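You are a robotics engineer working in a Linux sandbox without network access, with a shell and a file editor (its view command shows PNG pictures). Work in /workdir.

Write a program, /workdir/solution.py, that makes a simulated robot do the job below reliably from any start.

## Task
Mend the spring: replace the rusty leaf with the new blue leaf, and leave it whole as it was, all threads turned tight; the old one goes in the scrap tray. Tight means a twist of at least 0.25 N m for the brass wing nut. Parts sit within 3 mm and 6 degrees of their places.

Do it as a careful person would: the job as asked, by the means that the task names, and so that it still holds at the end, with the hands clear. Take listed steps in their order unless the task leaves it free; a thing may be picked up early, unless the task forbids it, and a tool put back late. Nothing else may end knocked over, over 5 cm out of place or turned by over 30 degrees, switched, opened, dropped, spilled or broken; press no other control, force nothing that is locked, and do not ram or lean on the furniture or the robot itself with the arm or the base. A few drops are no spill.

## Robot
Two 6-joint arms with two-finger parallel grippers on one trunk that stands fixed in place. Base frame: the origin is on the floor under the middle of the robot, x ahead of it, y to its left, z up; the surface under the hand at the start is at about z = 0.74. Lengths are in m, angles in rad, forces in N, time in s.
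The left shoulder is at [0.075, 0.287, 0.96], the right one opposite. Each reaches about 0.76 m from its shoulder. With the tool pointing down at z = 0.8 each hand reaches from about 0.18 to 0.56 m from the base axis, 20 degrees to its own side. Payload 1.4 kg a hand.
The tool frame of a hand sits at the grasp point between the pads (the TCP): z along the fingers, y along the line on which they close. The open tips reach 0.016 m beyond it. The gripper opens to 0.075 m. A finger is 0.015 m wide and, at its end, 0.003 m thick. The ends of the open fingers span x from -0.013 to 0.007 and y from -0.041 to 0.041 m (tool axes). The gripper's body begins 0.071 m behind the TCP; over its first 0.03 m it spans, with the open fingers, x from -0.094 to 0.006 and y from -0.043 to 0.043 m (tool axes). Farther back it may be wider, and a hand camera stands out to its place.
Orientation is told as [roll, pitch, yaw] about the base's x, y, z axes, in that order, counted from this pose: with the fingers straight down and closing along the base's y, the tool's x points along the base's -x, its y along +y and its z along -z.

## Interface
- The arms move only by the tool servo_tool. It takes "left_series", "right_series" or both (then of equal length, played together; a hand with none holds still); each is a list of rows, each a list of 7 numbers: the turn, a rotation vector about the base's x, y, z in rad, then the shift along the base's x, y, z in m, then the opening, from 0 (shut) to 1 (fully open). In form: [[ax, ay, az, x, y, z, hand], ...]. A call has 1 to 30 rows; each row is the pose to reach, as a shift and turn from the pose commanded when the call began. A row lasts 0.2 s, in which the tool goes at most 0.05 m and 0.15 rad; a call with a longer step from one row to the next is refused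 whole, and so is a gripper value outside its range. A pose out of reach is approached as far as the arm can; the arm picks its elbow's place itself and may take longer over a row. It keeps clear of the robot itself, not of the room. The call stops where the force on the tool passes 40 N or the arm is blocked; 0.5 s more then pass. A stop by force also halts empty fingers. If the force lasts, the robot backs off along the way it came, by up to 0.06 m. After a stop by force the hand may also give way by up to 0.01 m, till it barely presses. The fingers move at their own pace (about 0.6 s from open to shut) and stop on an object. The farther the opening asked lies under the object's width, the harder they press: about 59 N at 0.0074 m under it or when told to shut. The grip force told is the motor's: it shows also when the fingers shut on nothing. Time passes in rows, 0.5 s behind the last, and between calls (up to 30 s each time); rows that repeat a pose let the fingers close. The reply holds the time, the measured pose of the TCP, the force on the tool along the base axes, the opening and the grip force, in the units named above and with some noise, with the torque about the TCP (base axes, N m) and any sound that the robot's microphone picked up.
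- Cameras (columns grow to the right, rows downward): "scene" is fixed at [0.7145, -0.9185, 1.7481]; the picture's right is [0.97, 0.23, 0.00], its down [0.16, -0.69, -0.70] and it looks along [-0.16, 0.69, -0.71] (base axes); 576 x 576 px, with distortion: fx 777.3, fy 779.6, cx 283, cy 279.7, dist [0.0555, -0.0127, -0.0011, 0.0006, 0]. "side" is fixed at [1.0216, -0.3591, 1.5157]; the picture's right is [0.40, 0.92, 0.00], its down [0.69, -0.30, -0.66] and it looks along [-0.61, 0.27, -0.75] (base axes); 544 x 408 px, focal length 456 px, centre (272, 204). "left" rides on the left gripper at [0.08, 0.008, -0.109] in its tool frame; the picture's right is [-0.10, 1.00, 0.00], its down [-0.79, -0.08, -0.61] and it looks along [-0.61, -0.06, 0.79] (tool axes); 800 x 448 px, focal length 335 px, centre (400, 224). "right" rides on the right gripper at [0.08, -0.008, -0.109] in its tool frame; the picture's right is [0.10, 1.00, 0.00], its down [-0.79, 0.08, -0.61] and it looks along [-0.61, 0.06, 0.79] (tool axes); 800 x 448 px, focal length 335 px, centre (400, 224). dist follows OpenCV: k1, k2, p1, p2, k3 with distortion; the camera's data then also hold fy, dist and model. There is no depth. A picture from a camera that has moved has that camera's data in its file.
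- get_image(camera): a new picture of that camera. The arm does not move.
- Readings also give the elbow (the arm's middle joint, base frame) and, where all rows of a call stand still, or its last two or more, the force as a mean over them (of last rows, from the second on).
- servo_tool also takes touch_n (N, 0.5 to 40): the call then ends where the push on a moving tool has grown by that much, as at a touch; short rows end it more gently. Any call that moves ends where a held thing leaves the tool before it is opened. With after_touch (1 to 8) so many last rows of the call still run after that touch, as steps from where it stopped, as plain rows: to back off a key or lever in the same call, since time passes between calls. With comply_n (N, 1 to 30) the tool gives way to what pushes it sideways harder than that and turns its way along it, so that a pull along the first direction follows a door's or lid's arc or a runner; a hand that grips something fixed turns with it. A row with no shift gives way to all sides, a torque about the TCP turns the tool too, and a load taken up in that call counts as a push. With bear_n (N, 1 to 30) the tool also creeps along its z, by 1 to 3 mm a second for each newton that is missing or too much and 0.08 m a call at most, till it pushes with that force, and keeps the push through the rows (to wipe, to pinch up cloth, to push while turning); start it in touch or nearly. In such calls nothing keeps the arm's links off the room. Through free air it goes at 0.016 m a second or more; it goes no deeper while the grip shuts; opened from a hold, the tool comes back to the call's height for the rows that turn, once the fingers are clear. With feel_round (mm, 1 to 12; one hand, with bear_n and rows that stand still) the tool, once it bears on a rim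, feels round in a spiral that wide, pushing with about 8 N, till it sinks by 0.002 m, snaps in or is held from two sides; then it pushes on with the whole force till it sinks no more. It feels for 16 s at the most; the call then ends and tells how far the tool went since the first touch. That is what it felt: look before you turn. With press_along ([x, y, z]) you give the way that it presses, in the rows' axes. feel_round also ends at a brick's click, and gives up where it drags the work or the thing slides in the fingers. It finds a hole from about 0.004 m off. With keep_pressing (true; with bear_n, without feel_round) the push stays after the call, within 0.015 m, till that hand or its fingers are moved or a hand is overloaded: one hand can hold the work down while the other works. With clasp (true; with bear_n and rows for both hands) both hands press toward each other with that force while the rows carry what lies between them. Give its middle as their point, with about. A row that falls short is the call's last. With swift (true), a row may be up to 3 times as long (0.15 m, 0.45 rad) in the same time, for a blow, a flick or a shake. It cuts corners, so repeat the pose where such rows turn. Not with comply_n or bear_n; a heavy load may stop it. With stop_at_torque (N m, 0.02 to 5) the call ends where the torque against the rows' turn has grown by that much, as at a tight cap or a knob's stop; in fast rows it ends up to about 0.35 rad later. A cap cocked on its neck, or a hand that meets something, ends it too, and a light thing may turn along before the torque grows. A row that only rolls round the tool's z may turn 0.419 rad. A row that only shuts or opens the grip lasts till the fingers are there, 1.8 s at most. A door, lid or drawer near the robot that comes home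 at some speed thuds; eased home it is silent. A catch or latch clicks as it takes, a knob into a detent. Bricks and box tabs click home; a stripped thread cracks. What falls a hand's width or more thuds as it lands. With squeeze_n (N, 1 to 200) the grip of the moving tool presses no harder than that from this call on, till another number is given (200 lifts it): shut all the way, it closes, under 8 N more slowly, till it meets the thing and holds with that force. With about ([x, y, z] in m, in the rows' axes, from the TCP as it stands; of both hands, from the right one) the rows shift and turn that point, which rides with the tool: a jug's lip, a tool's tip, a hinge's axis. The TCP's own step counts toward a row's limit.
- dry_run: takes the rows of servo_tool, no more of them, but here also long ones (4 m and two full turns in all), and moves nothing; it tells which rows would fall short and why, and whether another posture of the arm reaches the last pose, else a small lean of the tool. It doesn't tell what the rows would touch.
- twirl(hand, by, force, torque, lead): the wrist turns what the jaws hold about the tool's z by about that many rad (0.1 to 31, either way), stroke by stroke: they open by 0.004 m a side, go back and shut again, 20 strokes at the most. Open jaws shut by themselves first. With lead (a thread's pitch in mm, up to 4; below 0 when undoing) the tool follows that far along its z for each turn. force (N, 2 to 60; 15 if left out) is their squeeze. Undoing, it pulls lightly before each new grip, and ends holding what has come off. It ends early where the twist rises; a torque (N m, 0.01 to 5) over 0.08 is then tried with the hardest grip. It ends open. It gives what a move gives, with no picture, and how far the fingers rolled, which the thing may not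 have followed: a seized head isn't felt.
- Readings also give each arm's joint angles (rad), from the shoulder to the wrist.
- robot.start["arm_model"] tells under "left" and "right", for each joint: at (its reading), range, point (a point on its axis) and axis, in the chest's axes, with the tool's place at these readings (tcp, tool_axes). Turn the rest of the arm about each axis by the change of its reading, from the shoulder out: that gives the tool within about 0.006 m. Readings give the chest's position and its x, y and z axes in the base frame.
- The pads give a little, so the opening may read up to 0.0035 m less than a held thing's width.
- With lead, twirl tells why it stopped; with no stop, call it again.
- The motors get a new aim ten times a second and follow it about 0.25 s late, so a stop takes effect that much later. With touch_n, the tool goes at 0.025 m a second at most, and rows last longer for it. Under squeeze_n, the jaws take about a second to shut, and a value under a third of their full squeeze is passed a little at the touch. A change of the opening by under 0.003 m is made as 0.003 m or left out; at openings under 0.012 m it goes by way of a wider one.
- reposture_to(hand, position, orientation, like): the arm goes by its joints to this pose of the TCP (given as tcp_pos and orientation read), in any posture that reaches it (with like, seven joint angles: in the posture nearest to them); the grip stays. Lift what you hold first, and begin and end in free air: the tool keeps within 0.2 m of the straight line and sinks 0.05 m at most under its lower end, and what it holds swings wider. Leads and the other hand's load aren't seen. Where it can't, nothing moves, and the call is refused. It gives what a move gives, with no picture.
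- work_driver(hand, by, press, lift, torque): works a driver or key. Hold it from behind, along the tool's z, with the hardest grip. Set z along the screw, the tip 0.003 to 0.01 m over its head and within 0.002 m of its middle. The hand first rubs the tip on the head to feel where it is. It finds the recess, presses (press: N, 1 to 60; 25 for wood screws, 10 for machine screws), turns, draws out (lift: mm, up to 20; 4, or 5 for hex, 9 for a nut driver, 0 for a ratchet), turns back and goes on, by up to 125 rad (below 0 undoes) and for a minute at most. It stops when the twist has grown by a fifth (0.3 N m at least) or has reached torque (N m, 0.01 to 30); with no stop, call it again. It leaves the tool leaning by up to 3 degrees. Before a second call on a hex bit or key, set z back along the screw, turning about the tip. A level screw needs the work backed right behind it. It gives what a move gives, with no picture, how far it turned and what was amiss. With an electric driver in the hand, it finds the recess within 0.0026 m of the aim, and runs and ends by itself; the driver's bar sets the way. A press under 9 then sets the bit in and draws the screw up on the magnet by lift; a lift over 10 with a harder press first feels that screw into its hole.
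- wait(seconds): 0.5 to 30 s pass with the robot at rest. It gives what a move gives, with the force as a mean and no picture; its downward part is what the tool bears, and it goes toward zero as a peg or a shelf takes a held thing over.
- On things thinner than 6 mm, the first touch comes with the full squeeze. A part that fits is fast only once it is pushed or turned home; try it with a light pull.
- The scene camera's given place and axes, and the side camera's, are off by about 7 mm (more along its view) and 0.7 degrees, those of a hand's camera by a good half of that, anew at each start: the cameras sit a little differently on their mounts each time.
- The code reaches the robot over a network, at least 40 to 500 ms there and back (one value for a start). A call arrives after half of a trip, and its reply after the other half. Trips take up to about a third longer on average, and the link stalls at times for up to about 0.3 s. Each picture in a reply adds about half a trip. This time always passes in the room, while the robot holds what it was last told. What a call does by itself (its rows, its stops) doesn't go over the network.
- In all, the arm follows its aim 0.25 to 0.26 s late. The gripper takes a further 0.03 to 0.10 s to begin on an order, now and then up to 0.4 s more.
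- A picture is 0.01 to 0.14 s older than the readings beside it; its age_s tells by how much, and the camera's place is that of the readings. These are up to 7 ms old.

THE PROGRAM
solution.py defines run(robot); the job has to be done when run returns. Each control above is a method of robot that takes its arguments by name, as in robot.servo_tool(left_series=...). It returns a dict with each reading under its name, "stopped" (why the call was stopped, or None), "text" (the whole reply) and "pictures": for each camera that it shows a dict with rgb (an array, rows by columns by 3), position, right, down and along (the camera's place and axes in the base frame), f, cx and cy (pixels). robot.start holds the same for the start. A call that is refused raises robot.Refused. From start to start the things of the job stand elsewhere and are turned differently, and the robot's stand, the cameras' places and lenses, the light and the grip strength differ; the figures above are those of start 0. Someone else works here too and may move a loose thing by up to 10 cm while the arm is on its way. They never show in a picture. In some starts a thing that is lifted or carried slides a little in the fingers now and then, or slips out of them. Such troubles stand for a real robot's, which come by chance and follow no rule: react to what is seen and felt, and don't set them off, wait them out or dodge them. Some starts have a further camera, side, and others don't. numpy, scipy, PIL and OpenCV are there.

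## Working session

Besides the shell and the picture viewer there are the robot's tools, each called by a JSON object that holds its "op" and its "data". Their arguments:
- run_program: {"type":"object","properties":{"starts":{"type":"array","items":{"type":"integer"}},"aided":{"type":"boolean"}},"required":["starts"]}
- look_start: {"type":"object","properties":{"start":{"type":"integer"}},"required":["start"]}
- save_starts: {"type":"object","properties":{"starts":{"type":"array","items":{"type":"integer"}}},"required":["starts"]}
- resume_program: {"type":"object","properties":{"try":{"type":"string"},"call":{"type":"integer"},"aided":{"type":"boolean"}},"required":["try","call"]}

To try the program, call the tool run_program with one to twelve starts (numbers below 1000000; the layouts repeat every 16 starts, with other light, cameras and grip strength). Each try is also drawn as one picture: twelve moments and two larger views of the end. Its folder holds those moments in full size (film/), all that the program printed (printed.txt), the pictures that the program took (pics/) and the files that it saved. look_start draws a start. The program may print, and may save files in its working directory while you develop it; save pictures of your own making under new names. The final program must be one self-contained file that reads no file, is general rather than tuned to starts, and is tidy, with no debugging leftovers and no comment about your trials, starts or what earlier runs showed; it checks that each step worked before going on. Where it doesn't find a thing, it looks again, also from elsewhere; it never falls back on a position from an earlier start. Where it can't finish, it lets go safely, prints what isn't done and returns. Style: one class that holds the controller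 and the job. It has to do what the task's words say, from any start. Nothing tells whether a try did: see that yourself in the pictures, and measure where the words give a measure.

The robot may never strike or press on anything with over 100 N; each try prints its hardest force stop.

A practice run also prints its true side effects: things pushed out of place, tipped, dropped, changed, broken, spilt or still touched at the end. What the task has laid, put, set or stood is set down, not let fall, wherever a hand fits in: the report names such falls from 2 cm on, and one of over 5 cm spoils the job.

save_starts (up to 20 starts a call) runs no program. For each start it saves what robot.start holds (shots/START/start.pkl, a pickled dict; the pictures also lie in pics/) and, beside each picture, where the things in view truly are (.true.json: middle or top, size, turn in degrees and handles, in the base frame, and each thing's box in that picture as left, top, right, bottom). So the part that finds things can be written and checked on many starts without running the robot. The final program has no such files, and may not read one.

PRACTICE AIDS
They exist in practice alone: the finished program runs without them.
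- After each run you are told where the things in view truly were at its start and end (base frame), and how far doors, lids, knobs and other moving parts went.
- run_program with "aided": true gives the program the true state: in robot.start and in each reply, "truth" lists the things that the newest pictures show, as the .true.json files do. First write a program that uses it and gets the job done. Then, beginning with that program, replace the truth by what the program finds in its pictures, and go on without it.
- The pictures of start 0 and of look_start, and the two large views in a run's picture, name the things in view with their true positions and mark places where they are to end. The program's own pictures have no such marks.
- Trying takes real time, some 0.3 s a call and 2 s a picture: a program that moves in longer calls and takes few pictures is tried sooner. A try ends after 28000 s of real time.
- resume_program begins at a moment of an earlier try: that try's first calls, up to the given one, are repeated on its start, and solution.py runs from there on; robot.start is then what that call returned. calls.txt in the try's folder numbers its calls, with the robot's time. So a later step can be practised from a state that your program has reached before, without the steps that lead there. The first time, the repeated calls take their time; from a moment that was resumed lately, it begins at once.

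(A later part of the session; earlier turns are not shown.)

```bash
cd /workdir; cat src/d_ctl.py
```

```text
def require(condition, trouble):
    if not condition:
        raise RuntimeError(trouble)


class SpringMender:
    """Steers the arms by what the cameras see, and does the job with them."""

    def __init__(self, robot):
        self.robot = robot
        self.arms = {hand: read_arm(robot.start, hand) for hand in HANDS}
        self.base = np.eye(4)
        self.sightings = []
        self.votes = np.zeros((2, len(AXES[0]), len(AXES[1])))
        self.take_readings(robot.start)
        leaf = dict(width=35.0, way_out=shift(z=35), grips=[
            (lean / 25, pinch((0, 0, -5.7), yaw, lean)) for yaw in (0, 180) for lean in (0, 10, 18, 25, 31, 36, 40)])
        pin = dict(width=13.0, way_out=shift(y=-65), rest_height=7.0, grips=[
            (abs(lean - 27) / 10, pinch((0, 7, -4.5), 90, lean)) for lean in (22, 27, 32, 37)])
        self.parts = {
            "stand": self.part(stand_solid(), np.eye(4)),
            "rusty leaf": self.part(leaf_solid(130, RUST), shift(z=84), weight=5.6, rest_height=17.4, **leaf),
            "short leaf": self.part(leaf_solid(85, DARK), shift(z=92), weight=3.7, rest_height=11.2, **leaf),
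            "blue leaf": self.part(leaf_solid(130, BLUE), shift(z=84), False, weight=5.6, rest_height=17.4, **leaf),
            "nut": self.part(nut_solid(), shift(z=92), width=20.0, way_out=shift(z=30)),
            "left pin": self.part(pin_solid(), shift(-CLIP_X, PIN_HOME_Y, 82.5) @ turn("x", 1.8), **pin),
            "right pin": self.part(pin_solid(), shift(CLIP_X, PIN_HOME_Y, 82.5) @ turn("x", 1.8), **pin),
            "tray": self.part(tray_solid(), None, False)}

    @staticmethod
    def part(shape, home, fitted=True, weight=0.0, rest_height=0.0, **handling):
        """A thing of the job. Its pose counts from the tool while it is held, and is None while unknown."""
        return SimpleNamespace(shape=shape, home=home, fitted=fitted, pose=home if fitted else None, spot=None,
                               weight=weight, rest_height=rest_height, **handling)

    # ------------------------------------------------------------ where the hands are

    def take_readings(self, reply):
        self.reply = reply
        for hand, arm in self.arms.items():
            arm.width = reply[hand + "_grip_width"] * 1000
            self.set_joints(hand, reading_pose(reply, hand), np.array(reply[hand + "_joint angles"])[arm.real])

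    def set_joints(self, hand, reading, near):
        arm = self.arms[hand]
        joints = inverse(arm, reading, near)[0]
        arm.travel += norm(joints - arm.joints)
        arm.joints = joints

    def node(self, hand, joints):
        """A posture of an arm, with the tool's pose as the motors tell it."""
        arm = self.arms[hand]
        pose, jacobian = forward(arm, joints)
        pose = self.base @ pose
        return SimpleNamespace(hand=hand, joints=joints, load=arm.load, pose=pose,
                               travel=arm.travel + norm(joints - arm.joints),
                               basis=error_basis(pose, np.kron(np.eye(2), self.base[:3, :3]) @ jacobian))

    def shared_error(self, node, others):
        bases = np.array([other.basis for other in others])
        return np.einsum("af,nf,nbf->anb", node.basis, error_variances(node, others), bases).reshape(6, -1)

    def learn(self, node, true_pose, covariance):
        """Add a sighting to the Gaussian process that tells how far the motors' readings are off."""
        node.error, node.noise = gap(node.pose, true_pose), covariance + spread(0.1, 0.03)
        self.sightings = self.sightings[:10] + self.sightings[10:][-110:] + [node]
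        gram = np.vstack([self.shared_error(each, self.sightings) for each in self.sightings])
        for i, each in enumerate(self.sightings):
            gram[6 * i:6 * i + 6, 6 * i:6 * i + 6] += each.noise
        self.precision = inv(gram)
        weights = self.precision @ np.concatenate([each.error for each in self.sightings])
        self.terms = np.array([w @ each.basis for w, each in zip(weights.reshape(-1, 6), self.sightings)])

    def error_terms(self, node):
        if not self.sightings:
            return np.zeros(node.basis.shape[1])
        return (error_variances(node, self.sightings) * self.terms).sum(0)

    def doubt(self, node):
        covariance = self.shared_error(node, [node])
        if self.sightings:
            shared = self.shared_error(node, self.sightings)
            covariance = covariance - shared @ self.precision @ shared.T
        return (covariance + covariance.T) / 2

    def robot_frame(self):
        """Where the robot's base stands, by all sightings so far."""
        return nudge(np.eye(4), self.error_terms(self.node("left", self.arms["left"].joints))[:6]) @ self.base

    def tool(self, hand, joints=None):
        """The true pose of the tool, now or at other joint angles."""
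        node = self.node(hand, self.arms[hand].joints if joints is None else joints)
        return nudge(node.pose, node.basis @ self.error_terms(node))

    def joints_for(self, hand, goal, joints):
        """The joint angles, near the given ones, that truly bring the tool to the goal."""
        for _ in range(4):
            before, node = joints, self.node(hand, joints)
            reading = inv(self.base) @ nudge(goal, -node.basis @ self.error_terms(node))
            joints = inverse(self.arms[hand], reading, joints)[0]
            if np.abs(joints - before).max() < 0.004:
                break
        return joints

    # ------------------------------------------------------------ moving

    def play(self, hand, commands, **options):
        """Send the arm through these joint angles. Tells why it stopped, if it did."""
        arm = self.arms[hand]
        for first in range(0, len(commands), 30):
            start = forward(arm, arm.command)[0]
            steps = [gap(start, forward(arm, joints)[0]) for joints in commands[first:first + 30]]
            rows = [[*step[3:].tolist(), *(step[:3] / 1000).tolist(), arm.opening / FULL_OPENING] for step in steps]
            self.take_readings(self.robot.servo_tool(**{hand + "_series": rows}, **options))
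            if self.reply["stopped"]:
                arm.command, arm.lead = arm.joints, -arm.sag
                return self.reply["stopped"]
            if "out of reach" in self.reply["text"]:
                arm.command = arm.joints + commands[-1] - arm.aim
                return f"the {hand} hand fell short"
            arm.command = commands[first + len(rows) - 1]
        return None

    def drive(self, hand, *goals, stride=30.0, **options):
        """Go through the goals in straight lines, leading each joint by its friction, sag and load."""
        arm = self.arms[hand]
        arm.parked = False
        pose, joints, commands = self.tool(hand), arm.joints, [arm.command]
        for goal in goals:
            way = gap(pose, goal)
            count = max(int(max(norm(way[:3]) / stride, norm(way[3:]) / 0.13)) + 1, 3 // len(goals))
            for share in np.arange(1, count + 1) / count:
                arm.aim = self.joints_for(hand, nudge(pose, way * share), joints)
                change, joints = (arm.aim - joints) / JOINT_FRICTION, arm.aim
                arm.lead = arm.lead + (np.sign(change) * JOINT_FRICTION - arm.lead) * (1 - np.exp(-0.7 * abs(change)))
                command = arm.aim + arm.lead + arm.sag + arm.load * forward(arm, joints)[1][2] / JOINT_STIFFNESS
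                step = gap(forward(arm, commands[-1])[0], forward(arm, command)[0])
                pieces = int(max(norm(step[:3]) / 44, norm(step[3:]) / 0.14)) + 1
                commands += list(np.linspace(commands[-1], command, pieces + 1)[1:])
            pose = goal
        return self.play(hand, commands[1:] + commands[-1:], **options)

    def press(self, hand, *goals, stride=4.0):
        """Drive toward a pose that something may keep the hand from."""
        stop = self.drive(hand, *goals, stride=stride)
        require(not stop, stop)

    def move(self, hand, *goals, tolerance=12.0, stride=30.0):
        """Drive through free air, then correct the last pose. Tells whether it came within the tolerance."""
        arm = self.arms[hand]
        sag, misses = arm.sag, []
        while len(misses) < 3 or (len(misses) < 10 and min(misses[-3:]) < 4):
            self.press(hand, *(goals[-1:] if misses else goals), stride=stride)
            short = np.clip(arm.aim - arm.joints, -0.03, 0.03)
            arm.sag, arm.lead = arm.sag + 0.2 * short, arm.lead + 0.4 * short
            off = gap(self.tool(hand), goals[-1])
            if norm(off[:3] / tolerance) < 1 and norm(off[3:]) < 0.015 + 0.004 * np.max(tolerance):
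                return True
            misses.append(norm(off[:3]))
        arm.sag, arm.lead = sag, arm.lead + arm.sag - sag
        require(misses[-1] < 15, f"something is in the {hand} hand's way")
        return False

    def set_opening(self, hand, opening):
        arm = self.arms[hand]
        arm.opening = float(opening)
        self.play(hand, [arm.command])

    def travel(self, hand, goal, tolerance=12.0):
        """Move to the goal in an arc that passes over all that stands between, with the other arm out of the way."""
        arm, start = self.arms[hand], self.tool(hand)
        for other in HANDS:
            if other != hand and not self.arms[other].parked and not self.parking(hand, goal):
                self.park(other)
        way = gap(start, goal)
        count = int(max(norm(way[:2]) / 22, norm(way[3:]) / 0.11)) + 2
        route = np.array([self.tool(hand, joints) for joints in
                          np.linspace(arm.joints, self.joints_for(hand, goal, arm.zero), count)])
        route[:, 2, 3] = np.linspace(start[2, 3], goal[2, 3], count)
        points, field = hand_points(hand, max(arm.opening, arm.width)), overhead(self.obstacles(arm.held))
        if arm.held:
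            points = np.vstack([points, carry(self.parts[arm.held].pose, self.parts[arm.held].shape.points)])
        for _ in range(30):
            route[(clearance(field, route, points) < 18) & (route[:, 2, 3] < 180), 2, 3] += 6
        route[:, 2, 3] = np.maximum(route[:, 2, 3], np.minimum(ndimage.maximum_filter1d(route[:, 2, 3], 5), 185))
        robot = self.robot_frame()
        for _ in range(12):
            beyond = np.isinf(strain(arm, inv(robot) @ route))
            inward = carry(robot, arm.points[0])[:2] - route[beyond, :2, 3]
            route[beyond, :2, 3] += 3 * inward / norm(inward, axis=1)[:, None]
        return self.move(hand, *route, goal, tolerance=tolerance)

    def parking(self, hand, goal):
        return goal[2, 3] > 250

    def park(self, hand):
        self.travel(hand, self.robot_frame() @ grip((275, 365 if hand == "left" else -365, 1000), 0, 3), 25.0)
        self.arms[hand].parked = True

    # ------------------------------------------------------------ seeing

    def place_of(self, name):
        for hand, arm in self.arms.items():
            if arm.held == name:
                return self.tool(hand) @ self.parts[name].pose
        return self.parts[name].pose

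    def bodies(self, view):
        """All that is known to stand before the camera, in its frame."""
        bodies = {name: (part.shape, inv(view.pose) @ self.place_of(name))
                  for name, part in self.parts.items() if part.pose is not None}
        bodies["trunk"] = (TRUNK, inv(view.pose) @ self.robot_frame())
        if view.camera in HANDS:
            arm = self.arms[view.camera]
            bodies["gripper"] = (gripper_solid(view.camera, arm.width), inv(arm.mount))
        return bodies

    def picture(self, camera):
        return self.robot.get_image(camera=camera)["pictures"][camera]

    def calibrate_mount(self, hand, picture):
        """Find how the camera sits on its hand from the outline of the open fingers."""
        arm, view = self.arms[hand], read_picture(picture)
        arm.told_mount = inv(forward(arm, arm.joints)[0]) @ view.told
        shape = gripper_solid(hand, arm.width)
        view.size = view.size - (0, 18)
        points, across = outline(view, {"gripper": (shape, inv(arm.told_mount))}, ["gripper"], 3.0)
        bright = np.maximum(np.clip((view.shade.mean(2) - 135) / 25, 0, 1), 1 - view.maps[DARK] * 3).clip(0, 1)
        best = np.zeros(3)
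        for span, blur in ((12, 5), (3, 2), (1, 1)):
            grid = np.stack(np.meshgrid(*[np.linspace(-span, span, 13)] * 3), -1).reshape(-1, 3)
            offsets = best + grid * (0.8, 0.8, 1.5)
            image, pixels = cv2.GaussianBlur(bright, (0, 0), blur), project(view, points + offsets[:, None])
            contrast = pick(image, pixels + 1.5 * blur * across) - pick(image, pixels - 1.5 * blur * across)
            best = offsets[contrast.mean(1).argmax()]
        anchor = shift(*best)
        result = fit(view, {"gripper": (shape, anchor @ inv(arm.told_mount))}, ["gripper"], anchor, spread(3, 0.45))
        arm.mount = arm.told_mount @ inv(anchor @ nudge(np.eye(4), result.step))
        return result.agreement > 0.4

    def find_stand(self, pictures):
        """Set the frame of the stand from the picture that shows the whole spring best."""
        whole = {name: (part.shape, part.pose) for name, part in self.parts.items() if part.fitted}
        found = []
        for camera, picture in pictures.items():
            view = read_picture(picture)
            view.pose, nothing = shift(z=-TABLE_HEIGHT) @ view.told, np.zeros(view.size[::-1], bool)
            place, score = spot(view, whole, (450, 0), 450, nothing, nothing)
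            found.append((score * (0.75 if camera in HANDS else 1), place))
        score, place = max(found, key=lambda each: each[0])
        self.base, self.sightings = inv(shift(z=TABLE_HEIGHT) @ place), []
        return score > 0.17

    def look(self, camera, picture=None):
        """Take a picture, and measure the camera's pose by the spring wherever that shows in it."""
        view = read_picture(picture or self.picture(camera))
        view.camera = camera
        if camera in HANDS:
            arm = self.arms[camera]
            self.set_joints(camera, view.told @ inv(arm.told_mount), arm.joints)
            node, pivot = self.node(camera, arm.joints), self.tool(camera)
            view.pose, covariance = pivot @ arm.mount, 2 * self.doubt(node) + spread(1.5, 0.5)
        else:
            pivot, covariance = np.eye(4), spread((20, 20, 12), (0.8, 0.8, 2.5))
            view.pose = self.robot_frame() @ view.told
        bodies, anchor = self.bodies(view), shift(*pivot[:3, 3])
        world = [name for name in bodies if name not in ("gripper", *(arm.held for arm in self.arms.values()))]
        result = fit(view, bodies, [name for name in world if name in self.parts and self.parts[name].fitted],
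                     inv(view.pose) @ anchor, covariance, world)
        view.sure = result.agreement > 0.45 and len(result.points) > 200
        if view.sure:
            correction = anchor @ inv(nudge(np.eye(4), result.step)) @ inv(anchor)
            view.pose = correction @ view.pose
            if camera in HANDS:
                self.learn(node, correction @ pivot, inv(result.information + inv(covariance)))
                view.pose = self.tool(camera) @ arm.mount
        if camera in HANDS and self.sightings:
            shown = np.float32(~cover(view, self.bodies(view).values()))
            self.votes += [plan_view(view, image, (0, 0), AXES[0][-1], CELL, 0).T
                           for image in (shown * view.maps[WOOD], shown)]
        return view

    def measure(self, view, name, covariance):
        """Refine the pose of a part from a picture. Tells whether the part showed there."""
        bodies, part = self.bodies(view), self.parts[name]
        result = fit(view, bodies, [name], bodies[name][1], covariance)
        part.quality = result.agreement * result.score
        seen = result.agreement > 0.45 and result.score > 0.65
        if seen:
            part.pose = part.pose @ nudge(np.eye(4), result.step)
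        return seen

    def measure_lying(self, view, name, reach):
        """Refine the pose of a part that lies level, at most about this far from where it is thought to be."""
        part = self.parts[name]
        part.pose = level(*part.pose[:2, 3], part.rest_height, heading(part.pose))[0]
        return self.measure(view, name, spread((reach / 2, reach / 2, 0.3), (0.2, 0.2, 2 + reach / 4)))

    def measure_held(self, hand):
        """Look how the held part sits between the fingers, where it may have slid or tipped."""
        name, view = self.arms[hand].held, self.look(hand)
        axes = np.kron(np.eye(2), self.parts[name].pose[:3, :3])
        require(any(self.measure(view, name, axes.T @ spread((slide, 0.7, slide), (1.5, tip, 2.5)) @ axes)
                    for slide, tip in ((2, 3), (7, 10))), f"the {name} is not where it was in the hand")
        return view

    def find_loose(self, views, name, middle, radius):
        """Search the table round the middle for a part. Tells whether it was found."""
        part, found = self.parts[name], []
        before, lying = part.pose, shift(z=part.rest_height)
        for view in views:
            part.pose = None
            others = self.bodies(view)
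            hidden = cover(view, [others.pop(each) for each in ("gripper", "trunk") if each in others])
            found.append((*spot(view, {name: (part.shape, lying)}, middle, radius, hidden, cover(view, others.values())), view))
        for place, score, view in sorted(found, key=lambda each: -each[1]):
            part.pose = place @ lying
            if score > 0.3 and self.measure_lying(view, name, 24 if name == "tray" else 12):
                return True
        part.pose = before
        return False

    def survey_views(self):
        """Pictures of the whole table: from above the spring, from the parked hands and from the fixed cameras."""
        self.travel("left", grip((-70, -20, 210), heading(self.base), 10))
        views = [self.look("left")]
        self.park("left")
        return views + [self.look(camera) for camera in self.robot.start["pictures"]]

    def find(self, name):
        """Make sure that the place of a loose part is known."""
        require(self.parts[name].pose is not None or self.find_loose(self.survey_views(), name, (0, -50), 430),
                f"the {name} is nowhere to be seen")

    # ------------------------------------------------------------ planning

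    def table(self):
        """For each cell of the plan, whether it is known to be table top: bare, or under a known thing."""
        wood, shown = (ndimage.uniform_filter(votes, 3) for votes in self.votes)
        top = (wood > 0.45 * shown) & (shown > 0.2)
        for name, part in self.parts.items():
            if part.pose is not None and all(arm.held != name for arm in self.arms.values()):
                cells = (carry(part.pose, part.shape.corners)[:, 1::-1] - AXES[0][0]) / CELL
                outline = cv2.convexHull(cells.round().astype(np.int32))
                top |= ndimage.binary_dilation(cv2.fillConvexPoly(np.zeros(top.shape), outline, 1), iterations=3)
        regions = ndimage.label(ndimage.binary_opening(ndimage.binary_closing(top, iterations=2), iterations=3))[0]
        return ndimage.binary_fill_holes(regions == regions[len(regions) // 2, len(regions) // 2])

    def obstacles(self, without=None, spots=False):
        """The field of distances to all but one part, and if asked to the spots kept for the others."""
        field = np.full([len(axis) for axis in AXES], AMPLE, np.float32)
        # What hides the table behind the spring is taken for the instruction card, which leans back.
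        card = ndimage.distance_transform_edt(self.table() | (AXES[1] < 48)) * CELL
        for k in np.flatnonzero(AXES[2] < 280):
            back = int(0.45 * k)
            field[:, back:, k] = np.minimum(card[:, :card.shape[1] - back], AMPLE)
        stamp(field, TRUNK, self.robot_frame())
        for name, part in self.parts.items():
            for pose in (part.pose, part.spot if spots else None):
                if pose is not None and name != without:
                    stamp(field, part.shape, pose)
        return field

    def effort(self, field, hand, tools, opening, way_out=None):
        """What each tool pose costs in strain and crowding, coming from above; infinite where it can't be had."""
        robot, points = inv(self.robot_frame()), hand_points(hand, opening)
        ends = [tools] if way_out is None else [tools, way_out @ tools]
        cost = np.max([strain(self.arms[hand], robot @ end) for end in (*ends, shift(z=35) @ tools)], 0)
        for end in ends:
            able = np.isfinite(cost)
            cost[able] += crowding(clearance(field, end[able], points), 2, 16) / len(ends)
        return cost

    def ways(self, name, few, many, grips=None):
        """For each hand and grip: the effort of carrying the part between the best of few poses and each of many."""
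        part, field = self.parts[name], overhead(self.obstacles(name))

        def effort(hand, pinched, poses):
            on_spring = poses[:, 2, 3].min() > 60
            cost = np.zeros(len(poses)) if on_spring else crowding(clearance(field, poses, part.shape.points), 1, 2)
            able = np.isfinite(cost)
            cost[able] = self.effort(field, hand, poses[able] @ pinched, part.width + SPARE_OPENING,
                                     part.way_out if on_spring else None)
            return cost

        for hand, (cost, pinched) in grips or [(hand, each) for hand in HANDS for each in part.grips]:
            cost += effort(hand, pinched, few).min()
            if np.isfinite(cost) and len(many):
                yield hand, pinched, cost + effort(hand, pinched, many)

    def onward(self, name, poses, goals):
        """The least effort of carrying the part from each of the poses to one of the goals."""
        return np.min([np.full(len(poses), np.inf), *(costs for _, _, costs in self.ways(name, goals, poses))], 0)

    def choose(self, name, goals, costs=0.0):
        """The hand, the grip and the goal for carrying the part with the least effort, if it can be done."""
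        grips = [(hand, (0.0, inv(self.parts[name].pose))) for hand, arm in self.arms.items() if arm.held == name]
        plans = [((costs + efforts).min(), hand, pinched, goals[(costs + efforts).argmin()])
                 for hand, pinched, efforts in self.ways(name, self.place_of(name)[None], goals, grips)]
        cost, *plan = min(plans, key=lambda each: each[0], default=(np.inf,))
        return plan if np.isfinite(cost) else None

    def resting(self, name, poses):
        """What it costs to leave the part at each pose, so near the table's edge."""
        margins = np.float32(ndimage.distance_transform_edt(self.table()) * CELL)[..., None]
        return crowding(clearance(margins, poses, self.parts[name].shape.corners), 5, 20)

    def free_spots(self, name, goals=None):
        """Places on the table to lay the part, and their costs; with goals, those from which it gets on cost less."""
        part = self.parts[name]
        x, y, yaw = np.meshgrid(np.arange(-420, 421, 14), np.arange(-252, 253, 12), np.arange(0, 360, 15))
        spots = level(x, y, part.rest_height, yaw)
        costs = norm(spots[:, :2, 3] - self.place_of(name)[:2, 3], axis=1) / 120 + self.resting(name, spots)
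        spots, costs = spots[np.isfinite(costs)], costs[np.isfinite(costs)]
        costs += crowding(clearance(overhead(self.obstacles(name, True)), spots, part.shape.points), 12, AMPLE)
        spots, costs = spots[np.isfinite(costs)], costs[np.isfinite(costs)]
        return spots, costs if goals is None else costs + np.minimum(self.onward(name, spots, goals), 100)
```

```bash
cd /workdir; cat src/e_job.py; cat dev/h.py; cat dev/use.sh; cat dev/x10.py; cat solution.py
```

```text
    # ------------------------------------------------------------ the job

    def survey(self):
        pictures = self.robot.start["pictures"]
        for hand in HANDS:
            self.calibrate_mount(hand, pictures[hand])
        require(self.find_stand(pictures), "the spring is nowhere to be seen")
        for hand in HANDS:
            self.look(hand, pictures[hand])
        views = self.survey_views()
        require(views[0].sure, "the spring is not where it seemed to be")
        for name in ("blue leaf", "tray"):
            require(self.find_loose(views, name, (0, -50), 430), f"the {name} is nowhere to be seen")
"""dev harness: loads src, logs fits and moves"""
import sys,pickle,json,time,os,glob
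sys.path.insert(0,'/workdir/dev')
SRC=''.join(open(f).read() for f in sorted(glob.glob('/workdir/src/*.py')))
open('/tmp/all_src.py','w').write(SRC)
exec(compile(SRC,'/tmp/all_src.py','exec'))
np.set_printoptions(precision=2,suppress=True,linewidth=200)
def fmt(P):
    return '(%.1f %.1f %.1f | %s)'%(*P[:3,3],' '.join('%.1f'%a for a in Rotation.from_matrix(P[:3,:3]).as_euler('xyz',True)))
def fg(g): return '[%.1f %.1f %.1f | %.2f %.2f %.2f]'%(*g[:3],*np.degrees(g[3:]))
FITS=[];_fit=fit
def fit(view,bodies,names,anchor,cov,riders=()):
    t=time.time();r=_fit(view,bodies,names,anchor,cov,riders);FITS.append((view,names,r))
    print('    fit',getattr(view,'tag',''),names[0],'n',len(r.points),'score %.2f agree %.2f'%(r.score,r.agreement),fg(r.step),'%.1fs'%(time.time()-t))
    if hasattr(view,'tag'):
        if not hasattr(view,'ov'): view.ov=cv2.resize((255*(view.rgb[:,:,::-1]/255.)**.8).astype(np.uint8),None,fx=2,fy=2,interpolation=cv2.INTER_CUBIC)
        for q in project(view,r.points): cv2.circle(view.ov,tuple(int(v*16) for v in (q+.5)*2-.5),14,(0,255,255) if 'stand' in names else (255,0,255),-1,cv2.LINE_AA,4)
        cv2.imwrite('ov_%s.jpg'%view.tag,view.ov,[1,88])
    return r
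_rp=read_picture;TAG=[None]
def read_picture(p):
    v=_rp(p)
    if TAG[0]: v.tag=TAG[0];TAG[0]=None
    return v
class Spy:
    def __init__(s,r,n=0): s._r=r;s.start=r.start;s.Refused=getattr(r,'Refused',Exception);s.n=n;s.log=[]
    def __getattr__(s,name):
        f=getattr(s._r,name)
        def g(**k):
            s.n+=1;r=f(**k);s.log.append((s.n,name,k,{a:b for a,b in r.items() if a not in('pictures','arm_model')}));s.last=r;return r
        return g
class Dev(SpringMender):
    verbose=True
    def look(s,camera,picture=None):
        TAG[0]='%03d_%s'%(s.robot.n+(picture is None),camera);return super().look(camera,picture)
    def learn(s,node,true_pose,cov):
        if not hasattr(s,'allsight'): s.allsight=[]
        s.allsight.append(node);node.call=s.robot.n;super().learn(node,true_pose,cov)
    def measure(s,view,name,cov):
        r=super().measure(view,name,cov);print('    meas',name,r,fmt(s.place_of(name)),('in hand '+fmt(s.parts[name].pose)) if any(a.held==name for a in s.arms.values()) else '');return r
    def drive(s,hand,*goals,**k):
        r=super().drive(hand,*goals,**k)
        if s.verbose or r: print('  #%d t%.0f %s -> (%.0f %.0f %.0f) off'%(s.robot.n,s.reply['time'],hand[0],*goals[-1][:3,3]),fg(gap(goals[-1],s.tool(hand))),'F',(s.base[:3,:3]@s.reply[hand+'_force']).round(0),'M',(s.base[:3,:3]@s.reply[hand+'_moment']).round(2),'w %.1f'%s.arms[hand].width,r or '')
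        return r
    def set_opening(s,hand,o):
        w=super().set_opening(hand,o);print('  #%d open %s %.0f -> %.1f f %.0f'%(s.robot.n,hand,o,w,s.reply[hand+'_grasp_force']));return w
    def checkpoint(s,name):
        print('== checkpoint',name,'call',s.robot.n)
        pickle.dump((s.robot.n,{k:v for k,v in s.__dict__.items() if k!='robot'}),open('cp_%s.pkl'%name,'wb'))
    @classmethod
    def restore(cls,robot,path):
        n,d=pickle.load(open(path,'rb'));s=cls.__new__(cls);s.__dict__.update(d);s.robot=Spy(robot,n);return s
    def dump(s): pickle.dump((s.robot.log,getattr(s,'allsight',[]),s.base,s.arms),open('log.pkl','wb'))
printf "import sys\nsys.path.insert(0,'/workdir/dev')\nfrom $1 import run\n" > /workdir/solution.py
from h import *
def run(robot):
    s=Dev(Spy(robot))
    try: s.survey();s.checkpoint('survey')
    finally: s.dump()
import sys
sys.path.insert(0,'/workdir/dev')
from x10 import run
```

```bash
cd /workdir; cat dev/x4.py; cat dev/x5.py; cat dev/t1.py; cat dev/mont.py; ls runs; ls runs/018_start0; cat runs/018_start0/calls.txt; cat runs/018_start0/printed.txt | head -50
sed -i 's/w=super().set_opening(hand,o);print/super().set_opening(hand,o);w=s.arms[hand].width;print/' dev/h.py; grep -n "set_opening" dev/h.py
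```

```text
from h import *
def run(robot):
    s=Dev.restore(robot,'/workdir/runs/011_start0/cp_nut2.pkl');h='left';arm=s.arms[h];nut=s.parts['nut'];sh=s.parts['short leaf']
    def take(name,G,op):
        p=s.parts[name];arm.opening=op
        s.move(h,shift(z=25)@p.pose@G,tolerance=3);v=s.look(h);s.measure(v,name,spread(2,4))
        s.move(h,p.pose@G,tolerance=1.5,stride=8);s.set_opening(h,0);p.pose=inv(s.tool(h))@p.pose;arm.held=name;p.fitted=False
    def put(name,goal,op):
        p=s.parts[name]
        s.move(h,shift(z=150-goal[2,3])@goal@inv(p.pose),shift(z=20)@goal@inv(p.pose));v=s.look(h);s.measure(v,name,spread(2,4))
        s.drive(h,shift(z=-2)@goal@inv(p.pose),stride=5);v=s.look(h);s.measure(v,name,spread(1,2))
        s.set_opening(h,op);p.pose=s.place_of(name);arm.held=None
        s.move(h,shift(z=40)@s.tool(h));v=s.look(h);s.measure(v,name,spread(3,4));s.move(h,shift(z=110)@s.tool(h))
    try:
        arm.held=None;nut.pose=shift(z=101)@turn('z',30);s.set_opening(h,62);v=s.look(h);s.measure(v,'nut',spread((1,1,2),(3,3,50)))
        take('nut',pinch((0,0,2.5),0,15),62)
        s.move(h,shift(z=15)@s.tool(h),shift(z=40)@s.tool(h),stride=6);v=s.look(h);s.measure(v,'nut',spread(2,5))
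        s.checkpoint('a')
        put('nut',shift(20,-100,0)@turn('z',60),62)
        s.checkpoint('b')
        G=pinch((0,0,-6),0,15);s.move(h,shift(z=60)@sh.pose@G)
        take('short leaf',G,52);print(s.robot.wait(seconds=.5)['text'])
        s.move(h,shift(z=25)@s.tool(h),shift(z=40)@s.tool(h),stride=6,tolerance=2);v=s.look(h);s.measure(v,'short leaf',spread(2,4));s.measure(v,'rusty leaf',spread(2,3))
        s.checkpoint('c')
        goal=lambda z:shift(z=z)@inv(sh.pose)
        s.move(h,goal(118),tolerance=.8,stride=6);v=s.look(h);s.measure(v,'short leaf',spread(1,2));s.move(h,goal(118),tolerance=.8,stride=6)
        s.checkpoint('d')
        for z in(112,106,98,90):
            s.drive(h,goal(z),stride=2);v=s.look(h);s.measure(v,'short leaf',spread(1,2))
        s.checkpoint('e')
    finally: s.dump()
from h import *
def run(robot):
    s=Dev.restore(robot,'/workdir/runs/012_start0/cp_e.pkl');h='left';arm=s.arms[h];nut=s.parts['nut'];sh=s.parts['short leaf']
    for a in s.arms.values(): a.load=0
    def take(name,G,op):
        p=s.parts[name];arm.opening=op
        s.move(h,shift(z=25)@p.pose@G,tolerance=3);v=s.look(h);s.measure(v,name,spread(2,4))
        s.move(h,p.pose@G,tolerance=1.5,stride=8);s.set_opening(h,0);p.pose=inv(s.tool(h))@p.pose;arm.held=name;p.fitted=False
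    def G(yaw,z): return shift(z=z)@turn('z',yaw)@pinch((0,0,2.5),0,15)
    def arc(a,b,z0,z1): return [G(y,z) for y,z in np.linspace((a,z0),(b,z1),int(abs(b-a)/7)+2)[1:]]
    try:
        arm.sag*=0;s.drive(h,shift(z=91)@inv(sh.pose));s.set_opening(h,52);arm.held=None;sh.pose=sh.home;sh.fitted=True
        s.move(h,shift(z=60)@s.tool(h));s.look(h);g=pinch((0,0,2.5),0,15);s.move(h,shift(z=140)@nut.pose@g)
        take('nut',g,62);s.move(h,shift(z=130)@s.tool(h))
        goal=lambda z:shift(z=z)@turn('z',110)@inv(nut.pose)
        s.move(h,goal(130));v=s.look(h);s.measure(v,'nut',spread(2,4))
        s.move(h,goal(111),tolerance=(1,1,2),stride=5);v=s.look(h);s.measure(v,'nut',spread(1,2));s.move(h,goal(111),tolerance=(.8,.8,2))
        s.checkpoint('f')
        s.drive(h,goal(94),stride=2);v=s.look(h);s.measure(v,'nut',spread(1,2))
        s.checkpoint('g')
        s.drive(h,*[shift(z=94)@turn('z',y)@inv(nut.pose) for y in np.linspace(110,-70,27)[1:]],stop_at_torque=.4)
        v=s.look(h);s.measure(v,'nut',spread(1,2));nut.pose=s.place_of('nut');arm.held=None;nut.fitted=True;z=nut.pose[2,3]
        for k in range(16):
            s.set_opening(h,62)
            s.move(h,*arc(-70,110,z+5,z+5),G(110,z+3));v=s.look(h);nut.pose=shift(z=z-.5)@turn('z',110);s.measure(v,'nut',spread((.2,.2,1.5),(.5,.5,10)));z=nut.pose[2,3]
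            s.move(h,G(110,z),tolerance=2)
            if z<93.3: s.checkpoint('h%d'%k)
            s.set_opening(h,0);r=s.drive(h,*arc(110,-70,z-1,z-2),stop_at_torque=.4)
            if r: print(s.reply['text']);break
        s.checkpoint('i')
    finally: s.dump()
import sys,pickle,json,time
exec(open('/workdir/src/a_geo.py').read()+open('/workdir/src/b_vis.py').read())
np.set_printoptions(precision=2,suppress=True,linewidth=170)
def truth(i):
    seen={}
    for c in('scene','left','side','right'):
        try:
            for t in json.load(open(f'/workdir/shots/{i}/pics/000_{c}.true.json'))['things']: seen[t['name']]=t
        except FileNotFoundError: pass
    return seen
S=dict(stand=(stand_solid(),np.eye(4)),rusty=(leaf_solid(130,RUST),shift(z=84)),short=(leaf_solid(85,DARK),shift(z=92)),nut=(nut_solid(),shift(z=92)),
  p1=(pin_solid(),shift(108,-41.2,82.5)),p2=(pin_solid(),shift(-108,-41.2,82.5)))
if __name__=='__main__':
  for i in range(int(sys.argv[1]),int(sys.argv[2])):
    st=pickle.load(open(f'/workdir/shots/{i}/start.pkl','rb'));tr=truth(i);c=np.array(tr['rusty leaf']['centre'])*1e3;out=[]
    for cam,p in st['pictures'].items():
        t0=time.time();v=read_picture(p);v.pose=shift(z=-740)@v.told;no=np.zeros(v.size[::-1],bool)
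        P,sc=spot(v,S,(450,0),450,no,no)
        out.append('%s %.2f (%4.0f %4.0f %4.0f) %.1fs'%(cam,sc,*(P[:2,3]-c[:2]),heading(P)+45,time.time()-t0))
    print(i,' | '.join(out))
import cv2,sys,numpy as np
def mont(files,out,cols=2,scale=1.0,crop=None):
    ims=[]
    for f in files:
        im=cv2.imread(f) if isinstance(f,str) else f
        if crop: im=im[crop[1]:crop[3],crop[0]:crop[2]]
        im=cv2.resize(im,None,fx=scale,fy=scale,interpolation=cv2.INTER_CUBIC if scale>=1 else cv2.INTER_AREA)
        if isinstance(f,str): cv2.putText(im,f.split('/')[-1][:-4],(5,18),0,.6,(0,255,255),2)
        ims.append(im)
    h=max(i.shape[0] for i in ims);w=max(i.shape[1] for i in ims)
    rows=-(-len(ims)//cols); C=np.zeros((h*rows,w*cols,3),np.uint8)
    for k,i in enumerate(ims): C[k//cols*h:k//cols*h+i.shape[0],k%cols*w:k%cols*w+i.shape[1]]=i
    cv2.imwrite(out,C)
if __name__=='__main__':
    a=sys.argv[1:]; crop=None
    if ',' in a[3]: crop=[int(x) for x in a.pop(3).split(',')]
    mont(a[3:],'/workdir/view/'+a[0]+'.png',int(a[1]),float(a[2]),crop)
002_start8
003_start10
005_start0
006_start0
007_start0
007_start10
008_start0
009_start0
009_start10
010_start0
011_start0
012_start0
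013_start0
014_start8
015_start8
016_start8
017_start0
018_start0
018_start5
calls.txt
cp_survey.pkl
film
film.png
log.pkl
ov_000_left.jpg
ov_000_right.jpg
ov_003_left.jpg
ov_005_scene.jpg
ov_006_right.jpg
ov_007_left.jpg
ov_008_side.jpg
pics
printed.txt
solution.py
1 11.5 s servo_tool
2 14.8 s servo_tool
3 15.0 s get_image
4 20.7 s servo_tool
5 20.9 s get_image
6 22.1 s get_image
7 23.4 s get_image
8 24.8 s get_image
    fit  gripper n 566 score 0.00 agree 0.81 [0.3 0.1 -0.1 | 0.11 -0.26 -0.33] 0.1s
    fit  gripper n 565 score 0.00 agree 0.83 [-0.1 -0.5 0.1 | -0.20 0.03 -0.01] 0.1s
    fit 000_left stand n 603 score 0.79 agree 0.85 [9.2 -10.4 3.3 | 0.30 -5.60 -3.35] 1.1s
    fit 000_right stand n 808 score 0.87 agree 0.89 [13.2 7.5 -1.1 | -2.16 2.32 0.34] 1.0s
  #1 t12 r -> (146 -431 260) off [0.4 -0.6 -0.1 | 0.06 -0.57 0.02] F [3. 1. 0.] M [-0.06  0.02 -0.05] w 75.0 
  #2 t15 l -> (-70 -20 210) off [0.4 1.6 -0.7 | -0.09 0.10 -0.03] F [-2. -1. -1.] M [-0.02 -0.01  0.05] w 75.0 
    fit 003_left stand n 880 score 0.86 agree 0.93 [-1.5 2.1 -1.6 | 0.53 -0.66 0.23] 1.0s
  #4 t21 l -> (-350 102 262) off [0.2 -1.5 1.2 | 0.27 0.02 -0.23] F [3. 2. 2.] M [0.01 0.04 0.  ] w 75.0 
    fit 005_scene stand n 586 score 0.83 agree 0.78 [9.5 16.6 1.2 | 0.54 0.01 -2.43] 0.8s
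    fit 006_right stand n 610 score 0.86 agree 0.89 [-2.7 8.5 -3.3 | -0.64 0.84 0.16] 0.9s
    fit 007_left stand n 944 score 0.84 agree 0.79 [-3.8 6.7 1.6 | 1.00 1.21 -0.14] 0.9s
    fit 008_side stand n 603 score 0.80 agree 0.81 [3.4 -8.4 -5.0 | -0.01 -0.08 -3.35] 0.6s
    fit 008_side blue leaf n 112 score 0.96 agree 0.90 [13.3 0.5 0.0 | -0.02 0.08 -1.64] 0.1s
    meas blue leaf True (-169.9 -98.5 17.4 | -0.0 0.1 174.4) 
    fit 008_side tray n 356 score 0.96 agree 0.70 [5.8 1.5 -0.1 | -0.33 -0.23 0.28] 0.1s
    meas tray True (269.8 -132.5 -0.1 | -0.3 -0.2 0.3) 
== checkpoint survey call 8
45:    def set_opening(s,hand,o):
46:        super().set_opening(hand,o);w=s.arms[hand].width;print('  #%d open %s %.0f -> %.1f f %.0f'%(s.robot.n,hand,o,w,s.reply[hand+'_grasp_force']));return w
```

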